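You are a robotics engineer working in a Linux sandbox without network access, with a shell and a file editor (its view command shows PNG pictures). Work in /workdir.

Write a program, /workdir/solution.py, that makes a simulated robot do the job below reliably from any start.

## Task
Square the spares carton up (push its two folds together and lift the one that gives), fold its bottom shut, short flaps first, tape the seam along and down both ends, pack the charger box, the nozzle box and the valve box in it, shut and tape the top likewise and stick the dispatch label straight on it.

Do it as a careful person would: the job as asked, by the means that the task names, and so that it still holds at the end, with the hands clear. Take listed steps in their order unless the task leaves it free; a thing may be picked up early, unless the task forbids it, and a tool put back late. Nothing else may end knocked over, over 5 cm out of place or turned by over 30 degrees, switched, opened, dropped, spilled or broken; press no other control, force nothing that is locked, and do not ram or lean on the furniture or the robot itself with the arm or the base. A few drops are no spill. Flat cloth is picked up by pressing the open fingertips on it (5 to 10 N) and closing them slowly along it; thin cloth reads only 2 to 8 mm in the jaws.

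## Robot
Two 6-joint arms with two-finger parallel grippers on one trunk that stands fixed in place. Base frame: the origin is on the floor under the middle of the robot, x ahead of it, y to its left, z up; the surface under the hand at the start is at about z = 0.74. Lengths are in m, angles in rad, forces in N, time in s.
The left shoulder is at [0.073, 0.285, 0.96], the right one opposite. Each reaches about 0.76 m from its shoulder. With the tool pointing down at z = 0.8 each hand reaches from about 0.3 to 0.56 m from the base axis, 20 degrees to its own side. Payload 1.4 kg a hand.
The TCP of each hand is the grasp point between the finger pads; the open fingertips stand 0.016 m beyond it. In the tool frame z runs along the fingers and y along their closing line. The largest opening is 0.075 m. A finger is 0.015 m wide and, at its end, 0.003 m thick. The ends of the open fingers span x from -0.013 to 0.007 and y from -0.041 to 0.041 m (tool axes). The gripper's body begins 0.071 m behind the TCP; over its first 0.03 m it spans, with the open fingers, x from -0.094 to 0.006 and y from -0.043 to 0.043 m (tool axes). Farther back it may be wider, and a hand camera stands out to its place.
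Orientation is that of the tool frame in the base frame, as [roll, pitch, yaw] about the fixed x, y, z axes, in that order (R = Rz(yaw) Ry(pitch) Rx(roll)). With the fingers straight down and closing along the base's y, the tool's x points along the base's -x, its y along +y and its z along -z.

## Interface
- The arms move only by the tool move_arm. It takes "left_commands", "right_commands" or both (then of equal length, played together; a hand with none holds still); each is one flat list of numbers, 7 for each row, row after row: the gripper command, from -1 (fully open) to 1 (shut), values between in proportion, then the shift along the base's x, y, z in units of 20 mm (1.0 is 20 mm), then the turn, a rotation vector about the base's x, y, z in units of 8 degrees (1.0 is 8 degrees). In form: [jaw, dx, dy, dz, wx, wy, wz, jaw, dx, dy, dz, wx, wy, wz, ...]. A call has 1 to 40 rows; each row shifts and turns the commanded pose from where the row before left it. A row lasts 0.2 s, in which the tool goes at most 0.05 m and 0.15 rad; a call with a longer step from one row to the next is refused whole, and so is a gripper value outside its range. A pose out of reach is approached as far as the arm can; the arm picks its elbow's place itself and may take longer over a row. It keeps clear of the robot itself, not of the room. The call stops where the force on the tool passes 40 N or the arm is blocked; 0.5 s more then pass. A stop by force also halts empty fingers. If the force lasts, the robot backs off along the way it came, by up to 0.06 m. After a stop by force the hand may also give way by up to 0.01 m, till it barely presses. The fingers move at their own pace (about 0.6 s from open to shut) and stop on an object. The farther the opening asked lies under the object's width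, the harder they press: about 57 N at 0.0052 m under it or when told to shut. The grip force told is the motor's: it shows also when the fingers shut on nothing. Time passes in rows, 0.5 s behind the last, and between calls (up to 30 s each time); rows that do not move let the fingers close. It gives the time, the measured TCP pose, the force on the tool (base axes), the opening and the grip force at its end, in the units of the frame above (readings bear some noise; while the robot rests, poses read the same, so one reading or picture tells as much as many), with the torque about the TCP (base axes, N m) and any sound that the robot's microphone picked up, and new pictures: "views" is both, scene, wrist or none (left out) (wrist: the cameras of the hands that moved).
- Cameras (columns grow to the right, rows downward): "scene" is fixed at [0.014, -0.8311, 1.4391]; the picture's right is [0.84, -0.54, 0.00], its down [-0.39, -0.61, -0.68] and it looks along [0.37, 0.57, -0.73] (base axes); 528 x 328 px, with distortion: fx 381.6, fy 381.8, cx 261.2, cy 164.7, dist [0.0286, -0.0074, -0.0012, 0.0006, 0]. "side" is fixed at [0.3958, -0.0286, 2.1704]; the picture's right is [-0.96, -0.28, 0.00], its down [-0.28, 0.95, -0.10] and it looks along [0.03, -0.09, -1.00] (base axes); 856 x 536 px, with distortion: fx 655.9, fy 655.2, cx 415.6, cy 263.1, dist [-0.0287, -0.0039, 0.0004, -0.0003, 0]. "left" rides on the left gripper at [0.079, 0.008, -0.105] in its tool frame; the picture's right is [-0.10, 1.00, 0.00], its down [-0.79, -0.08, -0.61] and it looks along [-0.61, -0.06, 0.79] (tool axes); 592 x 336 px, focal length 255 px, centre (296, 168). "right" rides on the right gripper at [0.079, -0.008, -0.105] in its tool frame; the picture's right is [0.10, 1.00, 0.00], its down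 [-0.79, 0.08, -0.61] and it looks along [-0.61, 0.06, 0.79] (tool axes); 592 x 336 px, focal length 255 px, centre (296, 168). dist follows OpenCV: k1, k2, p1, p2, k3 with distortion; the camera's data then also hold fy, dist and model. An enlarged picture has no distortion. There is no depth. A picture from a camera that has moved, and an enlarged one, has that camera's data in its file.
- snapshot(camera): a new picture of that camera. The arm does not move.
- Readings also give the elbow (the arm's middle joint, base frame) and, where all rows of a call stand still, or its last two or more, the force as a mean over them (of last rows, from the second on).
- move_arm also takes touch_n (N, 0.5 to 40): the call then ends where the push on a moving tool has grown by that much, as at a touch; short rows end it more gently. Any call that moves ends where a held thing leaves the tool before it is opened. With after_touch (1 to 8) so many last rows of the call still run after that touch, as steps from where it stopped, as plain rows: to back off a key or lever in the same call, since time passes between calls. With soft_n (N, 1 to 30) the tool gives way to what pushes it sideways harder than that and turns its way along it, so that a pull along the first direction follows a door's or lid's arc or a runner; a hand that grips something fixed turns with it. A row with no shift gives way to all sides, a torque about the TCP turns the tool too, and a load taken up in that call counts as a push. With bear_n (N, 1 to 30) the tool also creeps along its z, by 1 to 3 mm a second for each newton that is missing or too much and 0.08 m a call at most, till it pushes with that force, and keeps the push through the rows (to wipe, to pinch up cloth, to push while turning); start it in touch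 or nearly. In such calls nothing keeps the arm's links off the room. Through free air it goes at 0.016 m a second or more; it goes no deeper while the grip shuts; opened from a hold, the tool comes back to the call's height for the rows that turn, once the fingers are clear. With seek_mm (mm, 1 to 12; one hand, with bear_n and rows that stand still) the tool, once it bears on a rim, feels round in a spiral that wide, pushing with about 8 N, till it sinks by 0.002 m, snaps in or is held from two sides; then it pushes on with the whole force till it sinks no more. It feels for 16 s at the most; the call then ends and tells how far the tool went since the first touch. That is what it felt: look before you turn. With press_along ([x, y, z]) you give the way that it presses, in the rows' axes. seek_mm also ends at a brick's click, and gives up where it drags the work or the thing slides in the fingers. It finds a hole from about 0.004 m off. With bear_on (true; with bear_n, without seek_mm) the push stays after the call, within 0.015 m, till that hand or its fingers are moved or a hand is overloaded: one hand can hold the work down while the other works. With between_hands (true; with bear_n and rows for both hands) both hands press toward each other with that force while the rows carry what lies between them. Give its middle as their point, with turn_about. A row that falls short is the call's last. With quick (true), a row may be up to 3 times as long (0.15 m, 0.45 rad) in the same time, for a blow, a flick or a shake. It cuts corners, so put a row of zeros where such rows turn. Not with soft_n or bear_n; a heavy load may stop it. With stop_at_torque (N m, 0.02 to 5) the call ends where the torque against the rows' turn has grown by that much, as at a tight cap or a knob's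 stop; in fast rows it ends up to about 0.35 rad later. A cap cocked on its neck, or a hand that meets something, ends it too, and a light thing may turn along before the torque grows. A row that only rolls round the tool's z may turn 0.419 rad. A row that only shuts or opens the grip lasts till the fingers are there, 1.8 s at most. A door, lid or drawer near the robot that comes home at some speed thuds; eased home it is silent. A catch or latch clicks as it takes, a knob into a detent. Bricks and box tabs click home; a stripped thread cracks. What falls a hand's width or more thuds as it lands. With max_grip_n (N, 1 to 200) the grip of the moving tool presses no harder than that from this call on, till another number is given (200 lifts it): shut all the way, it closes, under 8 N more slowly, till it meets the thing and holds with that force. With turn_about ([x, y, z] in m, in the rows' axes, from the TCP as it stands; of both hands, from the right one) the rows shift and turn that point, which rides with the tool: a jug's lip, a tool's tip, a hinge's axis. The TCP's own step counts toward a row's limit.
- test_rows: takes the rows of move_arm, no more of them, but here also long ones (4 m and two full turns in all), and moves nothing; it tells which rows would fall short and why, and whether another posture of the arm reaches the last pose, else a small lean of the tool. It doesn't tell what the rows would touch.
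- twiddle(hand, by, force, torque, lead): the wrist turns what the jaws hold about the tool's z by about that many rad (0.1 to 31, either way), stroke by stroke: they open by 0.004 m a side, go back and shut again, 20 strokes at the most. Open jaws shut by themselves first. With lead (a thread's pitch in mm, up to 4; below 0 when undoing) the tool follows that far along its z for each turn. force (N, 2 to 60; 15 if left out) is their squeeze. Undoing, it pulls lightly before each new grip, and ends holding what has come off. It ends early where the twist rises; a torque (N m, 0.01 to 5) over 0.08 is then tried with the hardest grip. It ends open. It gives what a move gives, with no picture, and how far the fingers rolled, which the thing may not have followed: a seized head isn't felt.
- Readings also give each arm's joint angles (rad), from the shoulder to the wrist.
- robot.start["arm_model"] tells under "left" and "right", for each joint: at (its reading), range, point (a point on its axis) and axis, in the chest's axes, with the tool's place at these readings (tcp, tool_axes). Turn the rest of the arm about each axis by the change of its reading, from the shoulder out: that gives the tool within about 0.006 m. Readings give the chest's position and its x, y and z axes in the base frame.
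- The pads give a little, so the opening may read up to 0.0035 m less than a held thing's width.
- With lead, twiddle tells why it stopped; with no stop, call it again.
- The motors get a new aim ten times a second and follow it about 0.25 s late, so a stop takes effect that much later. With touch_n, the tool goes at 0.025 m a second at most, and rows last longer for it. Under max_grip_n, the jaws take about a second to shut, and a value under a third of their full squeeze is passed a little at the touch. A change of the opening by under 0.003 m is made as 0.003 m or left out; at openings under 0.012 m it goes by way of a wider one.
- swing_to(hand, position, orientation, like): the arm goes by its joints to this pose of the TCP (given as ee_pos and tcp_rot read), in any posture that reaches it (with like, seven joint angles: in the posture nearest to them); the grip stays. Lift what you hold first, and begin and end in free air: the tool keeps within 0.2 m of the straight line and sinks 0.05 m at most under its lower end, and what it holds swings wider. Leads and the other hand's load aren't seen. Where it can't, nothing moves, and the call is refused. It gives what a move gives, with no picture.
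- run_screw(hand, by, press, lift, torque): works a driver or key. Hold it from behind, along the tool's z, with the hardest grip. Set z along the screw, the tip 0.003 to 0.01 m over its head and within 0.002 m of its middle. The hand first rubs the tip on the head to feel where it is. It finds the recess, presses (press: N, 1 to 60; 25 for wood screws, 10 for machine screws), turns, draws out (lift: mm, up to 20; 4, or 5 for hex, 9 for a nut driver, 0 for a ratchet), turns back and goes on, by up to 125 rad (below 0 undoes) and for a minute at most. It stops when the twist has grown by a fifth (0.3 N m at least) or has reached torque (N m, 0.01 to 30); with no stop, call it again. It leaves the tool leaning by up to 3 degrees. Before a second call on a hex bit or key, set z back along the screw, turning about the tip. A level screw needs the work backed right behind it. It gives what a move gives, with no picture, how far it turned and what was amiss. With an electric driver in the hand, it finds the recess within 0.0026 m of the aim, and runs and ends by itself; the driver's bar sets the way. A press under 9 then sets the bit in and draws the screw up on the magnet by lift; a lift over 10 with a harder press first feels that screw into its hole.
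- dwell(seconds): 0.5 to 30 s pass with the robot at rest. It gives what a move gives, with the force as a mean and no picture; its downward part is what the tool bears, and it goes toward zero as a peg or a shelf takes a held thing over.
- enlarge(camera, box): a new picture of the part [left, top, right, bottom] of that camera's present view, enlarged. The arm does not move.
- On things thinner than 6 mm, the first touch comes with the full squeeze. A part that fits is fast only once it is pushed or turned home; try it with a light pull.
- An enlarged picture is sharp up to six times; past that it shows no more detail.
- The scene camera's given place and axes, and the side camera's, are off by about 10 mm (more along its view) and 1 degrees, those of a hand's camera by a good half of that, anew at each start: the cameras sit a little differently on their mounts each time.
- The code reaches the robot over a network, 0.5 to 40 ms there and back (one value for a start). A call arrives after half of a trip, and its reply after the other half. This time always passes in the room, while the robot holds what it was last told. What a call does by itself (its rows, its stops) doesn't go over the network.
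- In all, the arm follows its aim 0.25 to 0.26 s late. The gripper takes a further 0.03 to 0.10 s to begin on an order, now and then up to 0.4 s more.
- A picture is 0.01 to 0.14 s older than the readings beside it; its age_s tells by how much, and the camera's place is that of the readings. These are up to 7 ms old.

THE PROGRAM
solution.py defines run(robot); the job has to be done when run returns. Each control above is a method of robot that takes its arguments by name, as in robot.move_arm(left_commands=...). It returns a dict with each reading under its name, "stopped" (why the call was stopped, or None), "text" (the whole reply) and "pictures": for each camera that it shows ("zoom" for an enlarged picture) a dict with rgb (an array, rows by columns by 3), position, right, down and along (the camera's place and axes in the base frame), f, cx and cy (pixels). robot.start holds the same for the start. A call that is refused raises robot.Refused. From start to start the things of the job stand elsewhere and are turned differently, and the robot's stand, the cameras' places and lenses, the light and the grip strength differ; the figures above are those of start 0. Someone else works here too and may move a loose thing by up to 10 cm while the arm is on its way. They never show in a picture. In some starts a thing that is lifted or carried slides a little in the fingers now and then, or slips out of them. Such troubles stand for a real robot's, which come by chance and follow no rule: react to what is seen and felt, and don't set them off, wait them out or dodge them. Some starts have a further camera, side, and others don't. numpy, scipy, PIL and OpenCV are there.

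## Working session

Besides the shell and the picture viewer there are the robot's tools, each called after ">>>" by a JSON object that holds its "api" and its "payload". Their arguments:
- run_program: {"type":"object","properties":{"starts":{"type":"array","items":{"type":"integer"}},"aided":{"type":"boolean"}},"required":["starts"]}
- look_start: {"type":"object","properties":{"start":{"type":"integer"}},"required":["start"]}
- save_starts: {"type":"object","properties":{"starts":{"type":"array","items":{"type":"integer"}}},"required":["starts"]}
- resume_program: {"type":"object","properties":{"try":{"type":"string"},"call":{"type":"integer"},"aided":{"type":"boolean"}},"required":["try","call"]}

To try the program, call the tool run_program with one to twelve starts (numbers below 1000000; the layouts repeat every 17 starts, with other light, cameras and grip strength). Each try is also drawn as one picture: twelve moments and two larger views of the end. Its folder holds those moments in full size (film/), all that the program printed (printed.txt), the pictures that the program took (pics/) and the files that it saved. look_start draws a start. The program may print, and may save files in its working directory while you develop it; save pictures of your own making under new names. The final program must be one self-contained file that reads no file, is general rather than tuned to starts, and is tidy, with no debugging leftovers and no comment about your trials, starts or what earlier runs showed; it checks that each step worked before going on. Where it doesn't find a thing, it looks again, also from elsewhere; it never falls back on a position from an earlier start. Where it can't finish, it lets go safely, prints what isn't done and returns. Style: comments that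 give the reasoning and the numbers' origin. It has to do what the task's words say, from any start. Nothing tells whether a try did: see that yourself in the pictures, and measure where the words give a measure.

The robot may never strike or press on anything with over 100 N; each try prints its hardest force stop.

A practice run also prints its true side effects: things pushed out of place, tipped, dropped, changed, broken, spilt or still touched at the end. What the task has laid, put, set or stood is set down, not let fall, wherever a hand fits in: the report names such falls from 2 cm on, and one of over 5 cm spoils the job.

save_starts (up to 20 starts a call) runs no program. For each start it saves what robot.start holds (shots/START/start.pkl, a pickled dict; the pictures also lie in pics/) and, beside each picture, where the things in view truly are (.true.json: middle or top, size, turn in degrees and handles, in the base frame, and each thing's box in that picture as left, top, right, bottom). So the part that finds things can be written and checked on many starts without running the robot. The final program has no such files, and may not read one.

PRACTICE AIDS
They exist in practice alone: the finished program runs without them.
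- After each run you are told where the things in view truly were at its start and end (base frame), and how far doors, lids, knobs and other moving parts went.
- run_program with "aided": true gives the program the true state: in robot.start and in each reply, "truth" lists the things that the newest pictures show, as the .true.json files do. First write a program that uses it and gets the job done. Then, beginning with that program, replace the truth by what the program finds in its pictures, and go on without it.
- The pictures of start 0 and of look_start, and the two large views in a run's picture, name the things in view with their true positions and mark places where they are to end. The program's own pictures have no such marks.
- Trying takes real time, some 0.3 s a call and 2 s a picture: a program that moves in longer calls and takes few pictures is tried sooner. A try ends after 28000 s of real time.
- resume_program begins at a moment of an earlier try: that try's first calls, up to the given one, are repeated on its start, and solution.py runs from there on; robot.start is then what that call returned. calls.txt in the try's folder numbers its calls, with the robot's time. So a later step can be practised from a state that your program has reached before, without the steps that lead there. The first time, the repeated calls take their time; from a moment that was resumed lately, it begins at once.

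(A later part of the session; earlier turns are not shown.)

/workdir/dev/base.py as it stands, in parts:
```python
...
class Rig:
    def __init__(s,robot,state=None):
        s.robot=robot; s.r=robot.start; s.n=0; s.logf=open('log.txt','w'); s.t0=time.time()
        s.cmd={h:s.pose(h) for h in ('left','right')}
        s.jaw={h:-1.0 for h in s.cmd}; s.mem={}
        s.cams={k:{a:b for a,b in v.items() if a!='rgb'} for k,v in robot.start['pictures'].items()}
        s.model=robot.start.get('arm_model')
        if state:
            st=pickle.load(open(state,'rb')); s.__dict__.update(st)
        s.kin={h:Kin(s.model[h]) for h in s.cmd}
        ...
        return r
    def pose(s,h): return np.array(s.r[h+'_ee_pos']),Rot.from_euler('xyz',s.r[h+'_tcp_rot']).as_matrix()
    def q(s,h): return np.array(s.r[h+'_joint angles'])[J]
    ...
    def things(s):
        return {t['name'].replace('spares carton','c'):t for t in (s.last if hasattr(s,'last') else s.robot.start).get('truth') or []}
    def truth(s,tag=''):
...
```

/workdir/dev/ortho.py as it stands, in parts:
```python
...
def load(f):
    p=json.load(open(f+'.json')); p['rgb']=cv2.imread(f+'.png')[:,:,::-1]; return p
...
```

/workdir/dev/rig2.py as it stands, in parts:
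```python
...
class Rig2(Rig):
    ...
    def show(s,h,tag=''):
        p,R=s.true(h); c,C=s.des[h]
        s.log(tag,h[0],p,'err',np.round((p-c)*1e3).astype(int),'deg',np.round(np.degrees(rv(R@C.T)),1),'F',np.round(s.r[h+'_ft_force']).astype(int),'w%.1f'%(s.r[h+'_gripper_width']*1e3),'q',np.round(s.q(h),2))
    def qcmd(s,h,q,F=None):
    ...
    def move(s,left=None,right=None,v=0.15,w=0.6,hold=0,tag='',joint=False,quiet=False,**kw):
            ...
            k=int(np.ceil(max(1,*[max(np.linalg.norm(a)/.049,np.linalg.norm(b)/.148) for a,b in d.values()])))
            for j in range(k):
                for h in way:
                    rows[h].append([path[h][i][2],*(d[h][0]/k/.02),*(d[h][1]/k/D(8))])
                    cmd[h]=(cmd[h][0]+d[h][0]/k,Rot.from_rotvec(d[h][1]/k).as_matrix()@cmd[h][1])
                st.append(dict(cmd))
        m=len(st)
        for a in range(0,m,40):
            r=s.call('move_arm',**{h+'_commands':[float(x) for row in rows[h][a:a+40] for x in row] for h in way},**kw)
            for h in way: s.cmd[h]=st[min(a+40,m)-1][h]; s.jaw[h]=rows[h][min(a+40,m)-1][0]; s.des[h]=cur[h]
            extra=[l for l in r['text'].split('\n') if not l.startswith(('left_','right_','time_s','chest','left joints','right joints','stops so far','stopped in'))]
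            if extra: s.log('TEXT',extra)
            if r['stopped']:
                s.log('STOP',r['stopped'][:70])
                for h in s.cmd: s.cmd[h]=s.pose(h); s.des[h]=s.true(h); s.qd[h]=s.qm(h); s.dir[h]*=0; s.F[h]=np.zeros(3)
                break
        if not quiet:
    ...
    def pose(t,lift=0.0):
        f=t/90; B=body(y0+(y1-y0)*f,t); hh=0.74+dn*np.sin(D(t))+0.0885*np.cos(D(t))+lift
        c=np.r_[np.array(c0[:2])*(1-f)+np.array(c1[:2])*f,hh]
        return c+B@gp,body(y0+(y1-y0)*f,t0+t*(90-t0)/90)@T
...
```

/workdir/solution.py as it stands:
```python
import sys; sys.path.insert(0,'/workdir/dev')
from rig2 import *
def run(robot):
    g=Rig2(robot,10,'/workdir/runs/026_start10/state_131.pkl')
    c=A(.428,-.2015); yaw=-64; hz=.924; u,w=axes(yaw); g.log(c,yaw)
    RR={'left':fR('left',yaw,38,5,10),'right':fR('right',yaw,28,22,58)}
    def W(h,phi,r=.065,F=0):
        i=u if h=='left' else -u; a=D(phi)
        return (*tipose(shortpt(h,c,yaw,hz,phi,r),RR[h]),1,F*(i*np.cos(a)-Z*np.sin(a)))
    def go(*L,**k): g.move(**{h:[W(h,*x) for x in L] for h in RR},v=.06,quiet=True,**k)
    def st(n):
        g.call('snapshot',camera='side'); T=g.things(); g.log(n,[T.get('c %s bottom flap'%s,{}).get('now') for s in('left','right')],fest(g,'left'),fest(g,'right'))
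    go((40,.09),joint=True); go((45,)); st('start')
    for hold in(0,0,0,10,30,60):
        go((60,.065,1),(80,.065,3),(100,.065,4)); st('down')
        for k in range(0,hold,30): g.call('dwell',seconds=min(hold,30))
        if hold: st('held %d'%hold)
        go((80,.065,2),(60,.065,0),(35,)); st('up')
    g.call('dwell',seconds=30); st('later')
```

View /workdir/pics/a.png

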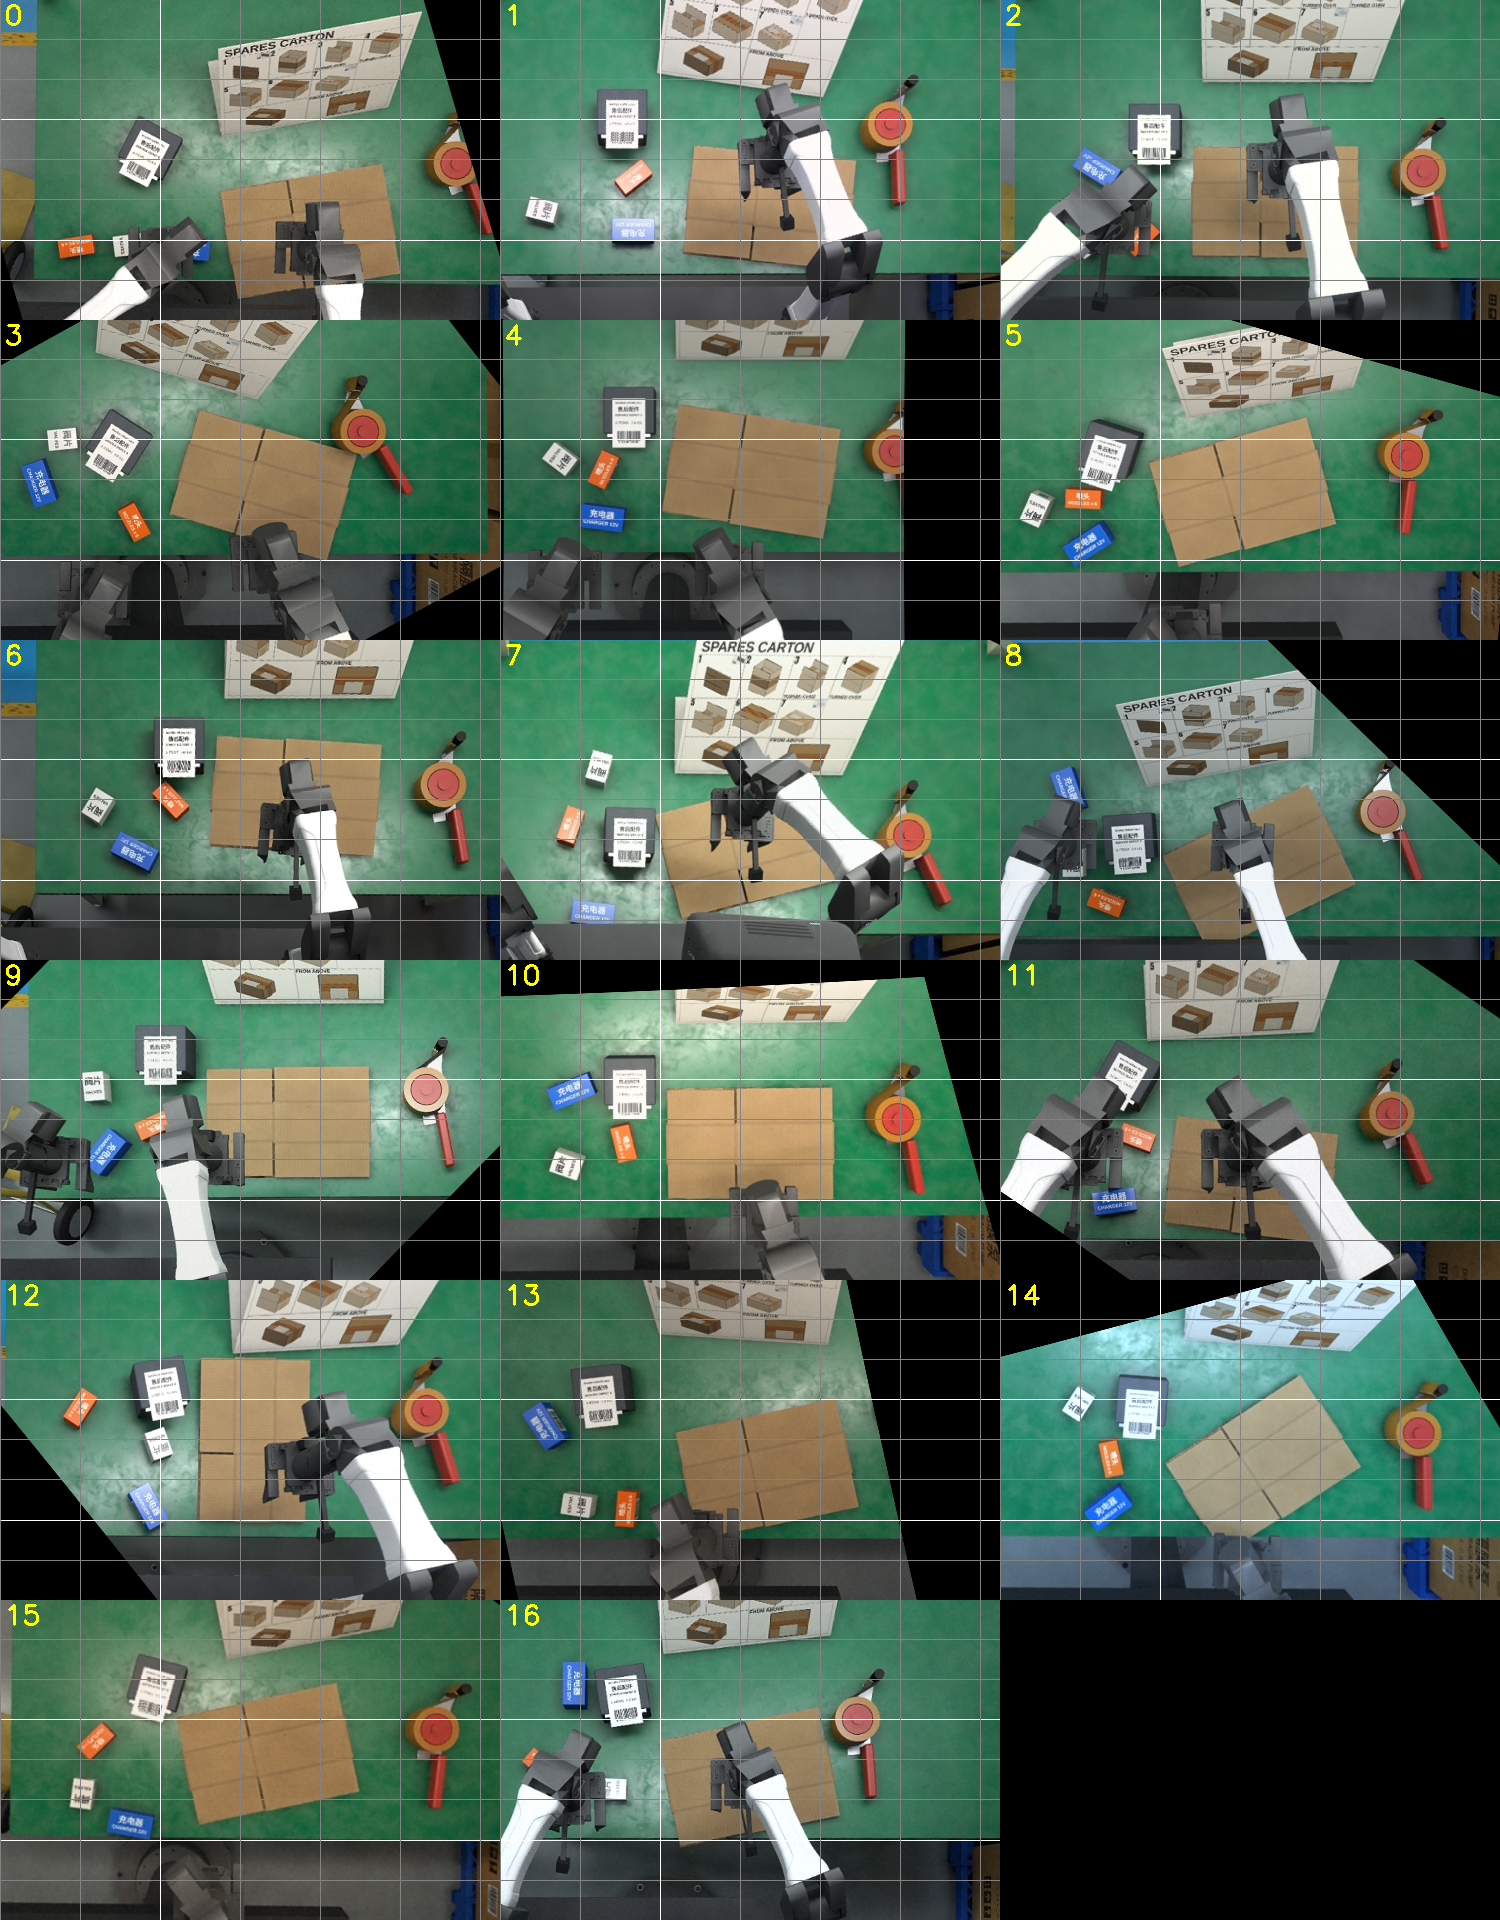

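```bash
mkdir -p /workdir/src; cd /workdir; cat runs/007_start10/solution.py; cat > src/a_base.py <<'E'
import cv2
import numpy as np
from scipy.ndimage import map_coordinates
from scipy.spatial import ConvexHull
from scipy.spatial.transform import Rotation

X, Y, Z = np.eye(3)
TABLE = 0.74                    # height of the work surface; the arms are calibrated against it
HANDS = ("left", "right")


class Trouble(Exception):
    """A step did not work out."""


# ---------------------------------------------------------------------------------------------
# Small geometry. Lengths are in m; angles are in degrees, except joint angles and rotation vectors.
# ---------------------------------------------------------------------------------------------

def vec(*values):
    return np.array(values, float)


def norm(v):
    return np.linalg.norm(v, axis=-1)


def unit(v):
    return np.asarray(v, float) / norm(v)[..., None]


def sin(degrees):
    return np.sin(np.radians(degrees))


def cos(degrees):
    return np.cos(np.radians(degrees))


def wrap(degrees, period=360):
    return (degrees + period / 2) % period - period / 2


def bearing(v):
    return np.degrees(np.arctan2(v[1], v[0]))


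def heading(yaw):
    return vec(cos(yaw), sin(yaw), 0)


def spin(axis, radians):
    """Rotation matrices about a unit axis, for one angle or an array of them."""
    x, y, z = axis
    k = np.array([[0, -z, y], [z, 0, -x], [-y, x, 0]])
    a = np.asarray(radians, float)[..., None, None]
    return np.eye(3) + np.sin(a) * k + (1 - np.cos(a)) * (k @ k)


def turn(axis, degrees):
    return spin(unit(axis), np.radians(degrees))


def rotvec(R):
    return Rotation.from_matrix(R).as_rotvec()


def matrix(v):
    return Rotation.from_rotvec(v).as_matrix()


def frame(z, x):
    """Axes (as columns) with this z, and x as near as can be to the one given."""
    z = unit(z)
    x = unit(x - z * (x @ z))
    return np.column_stack([x, np.cross(z, x), z])


def beads(a, b, ra, rb, n):
    """A row of n spheres [x, y, z, radius] from a to b."""
    return np.linspace([*a, ra], [*b, rb], n)


SIGNS = np.array([[i, j, k] for i in (-1, 1) for j in (-1, 1) for k in (-1, 1)])


class Block:
    """An oriented box: an obstacle for the planner, and a part of a model for the cameras."""

    def __init__(self, centre, axes, size):
        self.centre, self.axes, self.half = np.asarray(centre, float), axes, np.asarray(size, float) / 2

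    def corners(self):
        return self.centre + (SIGNS * self.half) @ self.axes.T

    def gap(self, spheres):
        d = np.abs((spheres[..., :3] - self.centre) @ self.axes) - self.half
        return norm(np.maximum(d, 0)) + np.minimum(d.max(-1), 0) - spheres[..., 3]

    def spheres(self, radius):
        """Spheres that fill the block, for when a hand carries it."""
        reach = np.maximum(self.half - 0.7 * radius, 0)
        grid = np.meshgrid(*[np.linspace(-r, r, int(np.ceil(1.4 * r / radius)) + 1) for r in reach])
        points = self.centre + np.stack(grid, -1).reshape(-1, 3) @ self.axes.T
        return np.c_[points, np.full(len(points), radius)]

E
cat > src/b_arm.py <<'E'

# ---------------------------------------------------------------------------------------------
# The arms
# ---------------------------------------------------------------------------------------------

# Joint ranges and link lengths as robot.start["arm_model"] gives them (its third joint is a dummy).
RANGE = np.array([[-2.583, 3.019], [-1.535, 2.059], [0.035, 3.054], [-1.535, 1.535], [0.035, 3.106], [-2.059, 2.059]])
MOUNT, SHOULDER, UPPER, FORE, WRIST, HAND = vec(0.06, 0.3, 0.96), 0.02, 0.264, vec(0.245, 0, 0.06), 0.074, vec(0.1663, 0, -0.044)
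TOOL_AXES = np.column_stack([-Z, Y, X])
TIP = 0.016                     # the fingertips stand this far beyond the TCP
OPEN = 0.075
# Each joint acts as a spring with dry friction: it stops short of its aim by LAG (rad) and gives
# way by torque / STIFFNESS. Both follow from commanded against measured angles.
LAG = vec(0.006, 0.013, 0.013, 0.017, 0.017, 0.016)
STIFFNESS = vec(80, 80, 80, 10, 10, 10)
# Spread of what the readings do not show: the arm's mounting (shift, tilt), the zeros of its
# joints, and its camera's mounting (shift, tilt). These 18 numbers are found anew at each start.
ERROR_SPREAD = np.repeat([0.007, 0.02, 0.03, 0.03, 0.005, 0.01], 3)


def hand_spheres(opening):
    """The hand in tool axes: two wedge-shaped fingers, the body, and the camera on its stalk."""
    rows = []
    for s in (1, -1):
        y = s * opening / 2
        rows += [beads((-0.003, y + s * 0.002, 0.010), (-0.004, y + s * 0.011, -0.06), 0.008, 0.013, 6),
                 beads((-0.02, y + s * 0.005, -0.005), (-0.078, y + s * 0.011, -0.065), 0.007, 0.013, 5)]
    rows += [beads((x, -0.04, -0.088), (x, 0.04, -0.088), 0.021, 0.021, 3) for x in (-0.075, -0.044, -0.012)]
    rows += [beads((-0.044, 0, -0.12), (-0.044, 0, -0.166), 0.038, 0.04, 3),
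             beads((0.01, 0, -0.112), (0.06, 0, -0.112), 0.01, 0.01, 4), [[0.087, 0, -0.112, 0.026]]]
    return np.vstack(rows)


class Way:
    """A waypoint: the TCP's true pose, the jaws' opening (None keeps it) and the force to push with."""

    def __init__(self, p, R, jaw=None, push=(0, 0, 0)):
        self.p, self.R, self.jaw, self.push = np.asarray(p, float), R, jaw, np.asarray(push, float)

    def shifted(self, by, jaw=None):
        return Way(self.p + by, self.R, self.jaw if jaw is None else jaw)

    def back(self, distance, jaw=None):
        return self.shifted(-self.R[:, 2] * distance, jaw)


def tip_at(point, R, jaw=None, push=(0, 0, 0)):
    return Way(point - R[:, 2] * TIP, R, jaw, push)


class Arm:
    """Kinematics of one arm, and what is known of its state."""

    def __init__(self, name):
        self.name = name
        self.side = 1 if name == "right" else -1
        self.mount = MOUNT * vec(1, -self.side, 1)
        self.error = np.zeros(18)
        self.q = self.aim = self.command = None     # measured joints, wanted joints, last commanded pose
        self.width = self.jaw = OPEN                # measured and wanted opening
        self.drift = np.zeros(6)                    # which way each joint last went, -1 to 1
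        self.bias = np.zeros(6)                     # what is left of the joints' lag, near one pose
        self.push = np.zeros(3)
        self.let_go()

    def let_go(self):
        """Forget the held thing: its spheres, its weight (N) and middle, and the point that pushes (tool axes)."""
        self.cargo, self.weight, self.weight_at, self.point = np.zeros((0, 4)), 0.0, np.zeros(3), Z * TIP

    def chain(self, q):
        """TCP, tool axes, and the joints' places and axes as the readings have them; q may be a stack."""
        s = self.side
        q = np.moveaxis(np.asarray(q, float), -1, 0)
        R1 = spin(Z, s * q[0])
        R2, R3, R4 = (R1 @ spin(Y, a) for a in np.cumsum([q[1], q[2] - np.pi / 2, q[3]], axis=0))
        R5 = R4 @ spin(Z, -s * (q[4] - np.pi / 2))
        R6 = R5 @ spin(X, s * q[5])
        shoulder = self.mount + R1[..., 0] * SHOULDER
        elbow = shoulder + R2[..., 2] * UPPER
        wrist = elbow + R3 @ FORE
        knuckle = wrist + R4[..., 0] * WRIST
        places = np.stack([self.mount + 0 * elbow, shoulder, elbow, wrist, knuckle, knuckle], -2)
        axes = np.stack([s * R1[..., 2], R1[..., 1], R1[..., 1], R1[..., 1], -s * R4[..., 2], s * R5[..., 0]], -2)
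        return knuckle + R6 @ HAND, R6 @ TOOL_AXES, places, axes

    def solve(self, p, R):
        """Inverse of chain (elbow up): the joint angles, and how much reach is to spare."""
        s, fore = self.side, norm(FORE)
        knuckle = p - R @ TOOL_AXES.T @ HAND - self.mount
        pan = np.arctan2(knuckle[1], knuckle[0])
        R6 = spin(Z, -pan) @ R @ TOOL_AXES.T
        pitch = (np.arctan2(-R6[2, 0], R6[0, 0]) + 2) % (2 * np.pi) - 2
        yaw = np.arcsin(np.clip(R6[1, 0], -1, 1))
        rest = spin(Z, -yaw) @ spin(Y, -pitch) @ R6
        out, up = norm(knuckle[:2]) - SHOULDER - WRIST * np.cos(pitch), knuckle[2] + WRIST * np.sin(pitch)
        span = np.hypot(out, up)
        bend = np.arccos(np.clip((span ** 2 - UPPER ** 2 - fore ** 2) / (2 * UPPER * fore), -1, 1))
        q2 = np.arctan2(out, up) - np.arctan2(fore * np.sin(bend), UPPER + fore * np.cos(bend))
        q3 = bend + np.arctan2(FORE[2], FORE[0])
        q = vec(s * pan, q2, q3, pitch - q2 - q3 + np.pi / 2, np.pi / 2 - s * yaw, s * np.arctan2(rest[2, 1], rest[1, 1]))
        return q, UPPER + fore - span

    def true(self, q=None, error=None):
        """Where the TCP, the tool axes and the joints truly are at these readings."""
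        e = self.error if error is None else error
        p, R, places, _ = self.chain((self.q if q is None else q) + e[6:12])
        tilt, origin = matrix(e[3:6]), self.mount + e[:3]
        return origin + (p - self.mount) @ tilt.T, tilt @ R, origin + (places - self.mount) @ tilt.T

    def joints(self, way):
        """The readings at which the TCP is truly at way, and the reach to spare."""
        tilt = matrix(self.error[3:6])
        q, spare = self.solve(self.mount + (way.p - self.mount - self.error[:3]) @ tilt, tilt.T @ way.R)
        return q - self.error[6:12], spare

    def ease(self, q, spare=1.0):
        """How far (rad) a posture is from the joints' ends; below 0 it cannot be taken.
        Near its ends the fifth joint folds the hand against the wrist, so it keeps 0.25 more."""
        margin = np.minimum(q - RANGE[:, 0], RANGE[:, 1] - q) - vec(0, 0, 0, 0, 0.25, 0)
        return np.minimum(margin.min(-1), 10 * spare)

    def here(self, jaw=None):
        """The pose that the hand was last sent to."""
        return Way(*self.true(self.aim)[:2], jaw)

    def spheres(self, q=None, opening=None):
        """The arm as spheres: 12 for the upper arm and the forearm, then wrist, hand and cargo."""
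        p, R, places = self.true(q)
        hand = np.vstack([hand_spheres(self.width if opening is None else opening), self.cargo])
        mix = np.vstack([np.linspace(np.eye(6)[i], np.eye(6)[i + 1], n) for i, n in ((1, 5), (2, 7), (3, 3))])
        radii = np.r_[np.linspace(0.055, 0.05, 5), np.linspace(0.048, 0.04, 7), [0.042] * 3, hand[:, 3]]
        centres = np.concatenate([mix @ places, p[..., None, :] + hand[:, :3] @ np.swapaxes(R, -1, -2)], -2)
        return np.concatenate([centres, np.broadcast_to(radii[:, None], centres.shape[:-1] + (1,))], -1)

    def levers(self, q, point):
        """Joint torques per newton (6 x 3) for a force at this point of the tool."""
        p, R, places, axes = self.chain(q)
        return np.cross(axes, p + R @ point - places)

    def sag(self, q):
        return LAG * self.drift + self.bias + self.levers(q, self.weight_at) @ Z * self.weight / STIFFNESS

    def command_for(self, q, push):
        """The pose to ask for so that the soft joints come to rest at q and push with that force."""
        self.drift = np.clip(self.drift + (q - self.aim) / 0.003, -1, 1)
        self.aim, self.push = q, push
        q = q + self.sag(q) + self.levers(q, self.point) @ push / STIFFNESS
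        return self.chain(np.clip(q, RANGE[:, 0] + 0.005, RANGE[:, 1] - 0.005))[:2]

    def felt(self):
        """The force that the tool exerts, from how far the joints stay behind their command."""
        torque = (self.solve(*self.command)[0] - self.q - self.sag(self.q)) * STIFFNESS
        doubt = LAG * STIFFNESS
        return np.linalg.lstsq(self.levers(self.q, self.point) / doubt[:, None], torque / doubt, rcond=None)[0]

    def miss(self):
        """From where the tool's pushing point should be to where it is."""
        (p, R, _), (p0, R0, _) = self.true(), self.true(self.aim)
        return p + R @ self.point - p0 - R0 @ self.point


def sphere_gap(a, b):
    """Least gap between each set of spheres in the stack a and the spheres b."""
    square = (a[..., :3] ** 2).sum(-1)[..., None] + (b[..., :3] ** 2).sum(-1)[..., None, :] \
        - 2 * a[..., :3] @ np.swapaxes(b[..., :3], -1, -2)
    return (np.sqrt(np.maximum(square, 0)) - a[..., 3:] - b[..., None, :, 3]).min((-1, -2))


class Rig:
    """Moves both arms along true poses, and finds ways round obstacles."""

    def __init__(self, robot):
        self.robot = robot
        self.arms = {name: Arm(name) for name in HANDS}
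        self.heard = ""
        self.random = np.random.default_rng(0)
        self.read(robot.start)
        self.restart()

    def read(self, reply):
        for name, arm in self.arms.items():
            if name + "_ee_pos" in reply:
                R = Rotation.from_euler("xyz", reply[name + "_tcp_rot"]).as_matrix()
                arm.q = arm.solve(np.array(reply[name + "_ee_pos"]), R)[0]
                arm.width = reply[name + "_gripper_width"]

    def restart(self):
        """At the start and after a stop, both hands' commands begin from the measured poses."""
        for arm in self.arms.values():
            arm.aim, arm.command = arm.q, arm.chain(arm.q)[:2]
            arm.drift, arm.bias, arm.push = np.zeros(6), np.zeros(6), np.zeros(3)

    def call(self, control, **arguments):
        try:
            reply = getattr(self.robot, control)(**arguments)
        except self.robot.Refused as refusal:
            raise Trouble(f"{control} was refused: {refusal}")
        self.read(reply)
        self.heard += reply["text"]
        return reply

    def play(self, tracks, **options):
        """Send tracks of (joints, opening, push), one sample for each 0.2 s, as rows of move_arm."""
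        count = len(next(iter(tracks.values())))
        rows = {name: [] for name in tracks}
        for i in range(count):
            steps = {}
            for name, track in tracks.items():
                arm = self.arms[name]
                q, arm.jaw, push = track[i]
                before, arm.command = arm.command, arm.command_for(q, push)
                steps[name] = arm.command[0] - before[0], rotvec(arm.command[1] @ before[1].T)
            # A row may go 0.05 m and 0.15 rad; its units are 20 mm and 8 degrees.
            parts = int(max(max(norm(d) / 0.049, norm(r) / 0.148) for d, r in steps.values())) + 1
            for name, (d, r) in steps.items():
                rows[name] += [[1 - 2 * self.arms[name].jaw / OPEN, *(d / parts / 0.02), *(r / parts / np.radians(8))]] * parts
            if i == count - 1 or len(rows[name]) > 35:
                reply = self.call("move_arm", **{n + "_commands": np.ravel(r).tolist() for n, r in rows.items()}, **options)
                rows = {name: [] for name in tracks}
                if reply["stopped"]:
                    self.restart()
                    raise Trouble("a move was stopped: " + reply["stopped"])

    def move(self, speed=0.1, swivel=35, wait=0, **ways):
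        """Straight moves through waypoints (left=..., right=...), the hands keeping step with each other."""
        ways = {name: way if isinstance(way, list) else [way] for name, way in ways.items()}
        last = {name: Way(*self.arms[name].true(self.arms[name].aim)[:2], self.arms[name].jaw, self.arms[name].push)
                for name in ways}
        tracks = {name: [] for name in ways}
        for i in range(max(map(len, ways.values()))):
            legs = {name: (last[name], way[min(i, len(way) - 1)]) for name, way in ways.items()}
            seconds = max(max(norm(b.p - a.p) / speed, np.degrees(norm(rotvec(b.R @ a.R.T))) / swivel, norm(b.push - a.push) / 20)
                          for a, b in legs.values())
            count = int(seconds / 0.2 - 1e-6) + 1
            for name, (a, b) in legs.items():
                arm, jaw = self.arms[name], a.jaw if b.jaw is None else b.jaw
                for f in np.arange(1, count + 1) / count:
                    q, spare = arm.joints(Way(a.p + f * (b.p - a.p), matrix(f * rotvec(b.R @ a.R.T)) @ a.R))
                    if arm.ease(q, spare) < -0.15:
                        raise Trouble(f"the {name} arm cannot reach {np.round(b.p, 2)}")
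                    tracks[name].append((q, jaw, a.push + f * (b.push - a.push)))
                last[name] = Way(b.p, b.R, jaw, b.push)
        self.play({name: track + track[-1:] * round(wait / 0.2) for name, track in tracks.items()})

    def grip(self, name, opening, force=200):
        """Work the jaws of a hand that stands still; gives the opening reached."""
        arm = self.arms[name]
        self.play({name: [(arm.aim, opening, arm.push)] * 4}, max_grip_n=force)
        return arm.width

    def trim(self, *names):
        """Take out what friction has left of the error, before fine work near this pose."""
        for name in names:
            arm = self.arms[name]
            short = arm.aim - arm.q
            # A joint that has to go back must first cross its friction band.
            back = (np.abs(short) > 0.004) & (short * arm.drift < 0)
            arm.drift[back] = np.sign(short[back])
            arm.bias += short * np.where(back, 0.5, 1)
        self.play({name: [(self.arms[name].aim, self.arms[name].jaw, self.arms[name].push)] for name in names})

    def clearance(self, name, q, blocks, opening=None, other=True):
        """Least gap, for a stack of postures, to the table, the blocks, the arm's own links and the other arm."""
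        spheres = self.arms[name].spheres(q, opening)
        gaps = [(spheres[..., 2] - spheres[..., 3]).min(-1) - TABLE, sphere_gap(spheres[..., 15:, :], spheres[..., :9, :])]
        gaps += [block.gap(spheres).min(-1) for block in blocks]
        if other:
            gaps.append(sphere_gap(spheres, self.arms[HANDS[name == "left"]].spheres()))
        return np.min(gaps, axis=0)

    def route(self, name, goal, blocks, opening):
        """Joint postures from here to goal that keep 25 mm clear; nearer only where the ends are."""
        arm = self.arms[name]
        ends = np.array([arm.aim, goal])
        end_gap = self.clearance(name, ends, blocks, opening)

        def free(a, b):
            q = np.linspace(a, b, int(np.abs(b - a).max() / 0.04) + 2)
            wanted = (end_gap - 0.004 + 0.04 * np.abs(q[:, None] - ends).max(-1)).min(-1)
            return (self.clearance(name, q, blocks, opening) >= np.minimum(wanted, 0.025)).all()

        if free(*ends):
            return list(ends)
        # Two trees of postures grow from the ends till they meet; then corners are cut.
        trees = [[(q, None)] for q in ends]
        for i in range(1500):
            tree, facing = trees[i % 2], trees[1 - i % 2]
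            target = np.clip(ends[i % 2] + self.random.normal(0, self.random.choice([0.2, 0.5, 1.0]), 6), *RANGE.T)
            near = min(tree, key=lambda node: norm(node[0] - target))
            q = near[0] + (target - near[0]) * min(1, 0.6 / norm(target - near[0]))
            if arm.ease(q) < 0.1 or not free(near[0], q):
                continue
            tree.append((q, near))
            met = min(facing, key=lambda node: norm(node[0] - q))
            if free(q, met[0]):
                break
        else:
            raise Trouble(f"no free way for the {name} arm")
        path = []
        for node in (tree[-1], met)[::1 - 2 * (i % 2)]:
            path.reverse()
            while node:
                path.append(node[0])
                node = node[1]
        for _ in range(60):
            if len(path) > 2:
                i, j = np.sort(self.random.choice(len(path) - 1, 2, replace=False))
                a, b = (path[k] + (path[k + 1] - path[k]) * self.random.random() for k in (i, j))
                if free(a, b):
                    path[i + 1:j + 1] = [a, b]
        return path

    def travel(self, name, goal, blocks, jaw=None, pace=1.0):
        """Go through free air to a waypoint or a posture."""
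        arm = self.arms[name]
        if isinstance(goal, Way):
            jaw = goal.jaw if jaw is None else jaw
            goal, spare = arm.joints(goal)
            if arm.ease(goal, spare) < -0.15:
                raise Trouble(f"the {name} arm cannot reach its goal")
        jaw = arm.jaw if jaw is None else jaw
        path = self.route(name, goal, blocks, max(jaw, arm.width))
        dense = np.vstack([np.linspace(a, b, 20) for a, b in zip(path, path[1:])])
        p, R = arm.chain(dense)[:2]
        # 0.2 m/s and 0.65 rad/s stay within what a row allows.
        seconds = np.r_[0, np.cumsum(np.maximum(norm(np.diff(p, axis=0)) / 0.2, norm(rotvec(R[1:] @ np.swapaxes(R[:-1], 1, 2))) / 0.65))] / pace
        times = np.linspace(0, seconds[-1], int(seconds[-1] / 0.2) + 2)[1:]
        arm.bias = np.zeros(6)
        self.play({name: [(q, jaw, np.zeros(3)) for q in np.column_stack([np.interp(times, seconds, c) for c in dense.T])]})

E
python3 - <<'E'
import sys,pickle,glob,time; sys.path.insert(0,'/workdir/dev')
exec(open('/workdir/src/a_base.py').read()+open('/workdir/src/b_arm.py').read())
for f in sorted(glob.glob('/workdir/shots/*/start.pkl'))[:35:4]:
    st=pickle.load(open(f,'rb'))
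    class R: start=st
    g=Rig(R)
    print(f[15:21],[np.abs(a.q-np.array(st[n+'_joint angles'])[[0,1,3,4,5,6]]).max().round(4) for n,a in g.arms.items()],list(st['pictures']),[g.clearance(n,a.q,[]).round(3) for n,a in g.arms.items()])
t=time.time(); q=np.tile(g.arms['left'].q,(30,1))
for i in range(20): g.clearance('left',q,[Block(X,np.eye(3),(1,1,1))]*12)
print((time.time()-t)/20)
print({k:(v if k!='rgb' else v.shape) for k,v in st['pictures']['scene'].items()}); print({k:(v if k!='rgb' else v.shape) for k,v in st['pictures']['left'].items()})
E
```

```text
import sys; sys.path.insert(0,'/workdir/dev')
from base import *
import kin
def run(robot):
    g=Rig(robot); rng=np.random.default_rng(2); data=[]
    T=g.things(); c=np.array(T['c left wall']['centre']); c[1]-=0.08
    cam=A(0.079,0,-0.105); al=unit(A(-.61,0,.79))
    park={'left':A(-.7,-.3,2.0,1.2,1.57,0),'right':A(-.7,-.3,2.0,1.2,1.57,0)}
    def goq(h,qq,v=0.25):
        q0,_=kin.ik(h,*g.cmd[h])
        g.move(**{h:[kin.fk(h,q0+(qq-q0)*f) for f in np.linspace(0,1,7)[1:]]},v=v,w=0.75)
    def ok(h,qq):
        p,R,pts,_=kin.chain(h,qq); o=p+R@cam; d=R@al
        if d[2]>-0.45: return False
        hit=o+d*(0.74-o[2])/d[2]
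        return kin.margin(qq).min()>0.1 and p[2]>0.92 and o[2]>0.97 and pts[4][2]>0.97 and 0.22<p[0]<0.52 and pts[3][0]>0.16 and o[0]>0.15 and np.linalg.norm(hit-c)<0.11 and R[2,2]<0.1
    for h,o in(('right','left'),('left','right')):
        goq(o,park[o]); q=kin.ik(h,*g.cmd[h])[0]
        cand=[]
        while len(cand)<20:
            qq=rng.uniform([-.8,-.8,.5,-.8,.3,-2],[1.3,1.2,2.8,1.5,2.8,2])
            if ok(h,qq): cand.append(qq)
        while cand:
            i=np.argmin([np.abs(x-q).max() for x in cand]); q0=q; q=cand.pop(i)
            if min(kin.fk(h,q0+(q-q0)*f)[0][2] for f in np.linspace(0,1,9))<0.88: q=q0; continue
            goq(h,q); g.call('dwell',seconds=0.5)
            r=g.call('snapshot',camera=h)
            data.append((h,g.q(h),g.pose(h),r['pictures'][h],q-q0))
    pickle.dump((T,robot.start['pictures'],data),open('data.pkl','wb'))
0/star [np.float64(0.0013), np.float64(0.001)] ['scene', 'right', 'left', 'side'] [np.float64(0.055), np.float64(0.041)]
1000/s [np.float64(0.0013), np.float64(0.0012)] ['scene', 'right', 'left', 'side'] [np.float64(0.068), np.float64(0.068)]
103/st [np.float64(0.0006), np.float64(0.0015)] ['scene', 'right', 'left', 'side'] [np.float64(0.068), np.float64(0.067)]
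13/sta [np.float64(0.0016), np.float64(0.0016)] ['scene', 'right', 'left', 'side'] [np.float64(0.058), np.float64(0.063)]
17/sta [np.float64(0.001), np.float64(0.0013)] ['scene', 'right', 'left', 'side'] [np.float64(0.06), np.float64(0.04)]
20/sta [np.float64(0.0016), np.float64(0.0007)] ['scene', 'right', 'left', 'side'] [np.float64(0.06), np.float64(0.067)]
46/sta [np.float64(0.0022), np.float64(0.0021)] ['scene', 'right', 'left', 'side'] [np.float64(0.068), np.float64(0.068)]
5003/s [np.float64(0.0016), np.float64(0.002)] ['scene', 'right', 'left', 'side'] [np.float64(0.054), np.float64(0.062)]
77777/ [np.float64(0.0012), np.float64(0.0013)] ['scene', 'right', 'left', 'side'] [np.float64(0.065), np.float64(0.068)]
0.00300520658493042
{'position': array([ 0.1216, -0.7367,  1.5111]), 'right': array([ 0.832 , -0.5547,  0.    ]), 'down': array([-0.4339, -0.6509, -0.6229]), 'along': array([ 0.3455,  0.5183, -0.7823]), 'f': 415.8, 'cx': 261.2, 'cy': 164.7, 'fy': 416.0, 'dist': array([ 0.0286, -0.0074, -0.0012,  0.0006,  0.    ]), 'model': 'radial', 'age_s': 0.039, 'rgb': (328, 528, 3)}
{'position': array([0.1891, 0.0536, 1.0625]), 'right': array([ 0.1105,  0.9939, -0.001 ]), 'down': array([ 0.7799, -0.0861,  0.62  ]), 'along': array([ 0.6161, -0.0693, -0.7847]), 'f': 254.7, 'cx': 296.0, 'cy': 168.0, 'age_s': 0.049, 'rgb': (336, 592, 3)}
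```

```bash
cd /workdir
cat > dev/h.py <<'E'
"""dev harness: builds src/*.py into the module job, logs, pickles"""
import os
os.environ.setdefault('OPENBLAS_NUM_THREADS','1'); os.environ.setdefault('OMP_NUM_THREADS','1')
import sys,glob,pickle,time,types,json,traceback
SRC=''.join(open(f).read() for f in sorted(glob.glob('/workdir/src/*.py')))
INRUN='/runs/' in os.getcwd()
path=os.path.abspath('job_src.txt') if INRUN else '/tmp/job_src.py'
open(path,'w').write(SRC)
job=types.ModuleType('job'); sys.modules['job']=job; exec(compile(SRC,path,'exec'),job.__dict__)
from job import *
cv2.setNumThreads(1)
np.set_printoptions(precision=3,suppress=True,linewidth=220)
def things(r): return {t['name'].replace('spares carton','c'):t for t in r.get('truth') or []}
E
cat > solution.py <<'E'
import sys; sys.path.insert(0,'/workdir/dev')
from h import *
PARK=vec(-.7,-.3,2.0,1.2,1.57,0)
def run(robot):
    g=Rig(robot); T=things(robot.start); data=[]; log=open('log.txt','w')
    def snap(cam,tag,box=None):
        r=g.call('snapshot',camera=cam) if box is None else g.call('enlarge',camera=cam,box=box)
        for k,v in things(r).items(): T.setdefault(k,v)
        pic=dict(r['pictures'][cam if box is None else 'zoom']); pic['rgb']=np.array(pic['rgb'])
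        data.append(dict(cam=cam,tag=tag,pic=pic,q={n:a.q for n,a in g.arms.items()},aim={n:a.aim for n,a in g.arms.items()},T=things(r)))
    room=[Block((.9,0,.8),np.eye(3),(.72,2,.7)),Block((.5,0,.74),np.eye(3),(.6,2,.2)),Block((-.04,0,1.1),np.eye(3),(.16,.16,.9))]
    for n in HANDS: g.travel(n,PARK,room)
    for cam in robot.start['pictures']:
        if cam not in HANDS:
            H,W=robot.start['pictures'][cam]['rgb'].shape[:2]; snap(cam,'plain'); snap(cam,'full',[0,0,W,H])
    t=T['c left wall']; ax=-unit(vec(*t['axis'][:2],0)); c=np.array(t['centre'])+np.cross(ax,Z)*.12
    for cam in robot.start['pictures']:
        if cam not in HANDS:
            p=robot.start['pictures'][cam]; H,W=p['rgb'].shape[:2]; d=c-p['position']; z=d@p['along']
            u,v=p['cx']+p['f']*d@p['right']/z,p['cy']+p['f']*d@p['down']/z; hh=min(p['f']*.27/z,H/2); ww=hh*W/H
            u,v=np.clip(u,ww,W-ww),np.clip(v,hh,H-hh); snap(cam,'zoom',[int(u-ww),int(v-hh),int(u+ww),int(v+hh)])
    rng=np.random.default_rng(1)
    def cands(n,target,dist,cone):
        a=g.arms[n]; q=rng.uniform([-.9,-.9,.4,-1.0,.5,-1.9],[1.4,1.2,2.8,1.45,2.65,1.9],(60000,6)); p,R,_=a.true(q)
        o=p+R@vec(.079,0,-.105); d=target-o; al=R@unit(vec(-.61,0,.79))
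        q=q[((unit(d)*al).sum(1)>cos(cone))&(norm(d)>dist[0])&(norm(d)<dist[1])&(unit(d)[:,2]<-.55)&(R[:,2,2]<-.2)&(o[:,0]>.15)][:500]
        return q[g.clearance(n,q,room)>.035]
    for n in HANDS[::-1]:
        a=g.arms[n]; Q=cands(n,c,(.26,.45),18); pick=[Q[0]]
        while len(pick)<14: pick.append(Q[np.argmax(np.min([norm((Q-p)*vec(2,1.5,1,1,1,.7)) for p in pick],0))])
        print(n,len(Q),file=log)
        while pick:
            q=pick.pop(int(np.argmin([norm(p-a.aim) for p in pick]))); g.travel(n,q,room); snap(n,'cal')
        for tg in ([vec(.4,-.6,.76),vec(.5,-.55,.76)] if n=='right' else [vec(.35,.15,.76),vec(.5,.1,.76),vec(.55,.2,.76)]):
            Q=cands(n,tg,(.3,.45),10); g.travel(n,Q[np.argmin(norm(Q-a.aim))],room); snap(n,'survey')
        g.travel(n,PARK,room)
    print(g.heard[-600:],time.process_time(),file=log); log.close()
    pickle.dump((T,data),open('data.pkl','wb'))
E
cat > dev/fake.py <<'E'
"""fake robot: follows commands exactly, for dry runs"""
from h import *
class Fake:
    class Refused(Exception): pass
    def __init__(s,n=10):
        s.start=pickle.load(open(f'/workdir/shots/{n}/start.pkl','rb')); s.r=dict(s.start); s.t=0
        tr={}
        for f in glob.glob(f'/workdir/shots/{n}/pics/*.true.json'):
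            d=json.load(open(f)); d=d.get('things',d) if isinstance(d,dict) else d
            for t in d: tr[t['name']]=t
        s.start['truth']=list(tr.values())
    def move_arm(s,**k):
        for h in HANDS:
            if h+'_commands' in k:
                p=np.array(s.r[h+'_ee_pos']); R=Rotation.from_euler('xyz',s.r[h+'_tcp_rot']).as_matrix(); rows=np.reshape(k[h+'_commands'],(-1,7)); assert len(rows)<=40
                for r in rows: p=p+r[1:4]*.02; R=matrix(r[4:]*np.radians(8))@R
                s.r[h+'_ee_pos']=p; s.r[h+'_tcp_rot']=Rotation.from_matrix(R).as_euler('xyz'); s.r[h+'_gripper_width']=(1-r[0])/2*OPEN
        s.t+=len(rows)*.2+.5
        return dict(s.r,stopped=None,text='')
    def snapshot(s,camera): return dict(s.r,text='')
    def enlarge(s,camera,box): return dict(s.r,text='',pictures={'zoom':s.start['pictures'][camera]})
E
mkdir -p /tmp/dry; cd /tmp/dry; time python3 -c "
import sys; sys.path[:0]=['/workdir','/workdir/dev']
import solution,fake
for n in (10,0):
    f=fake.Fake(n); solution.run(f); print(f.t,open('log.txt').read())"
```

```text
77.70000000000002 right 167
left 50
 1.04167415

76.89999999999999 right 141
left 23
 1.799676309

real	0m1.887s
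user	0m1.585s
sys	0m0.290s
```

```bash
cd /workdir; sed -i 's/(60000,6)/(150000,6)/; s/cands(n,c,(.26,.45),18)/cands(n,c,(.26,.48),20)/' solution.py
```

```text
(no output)
```

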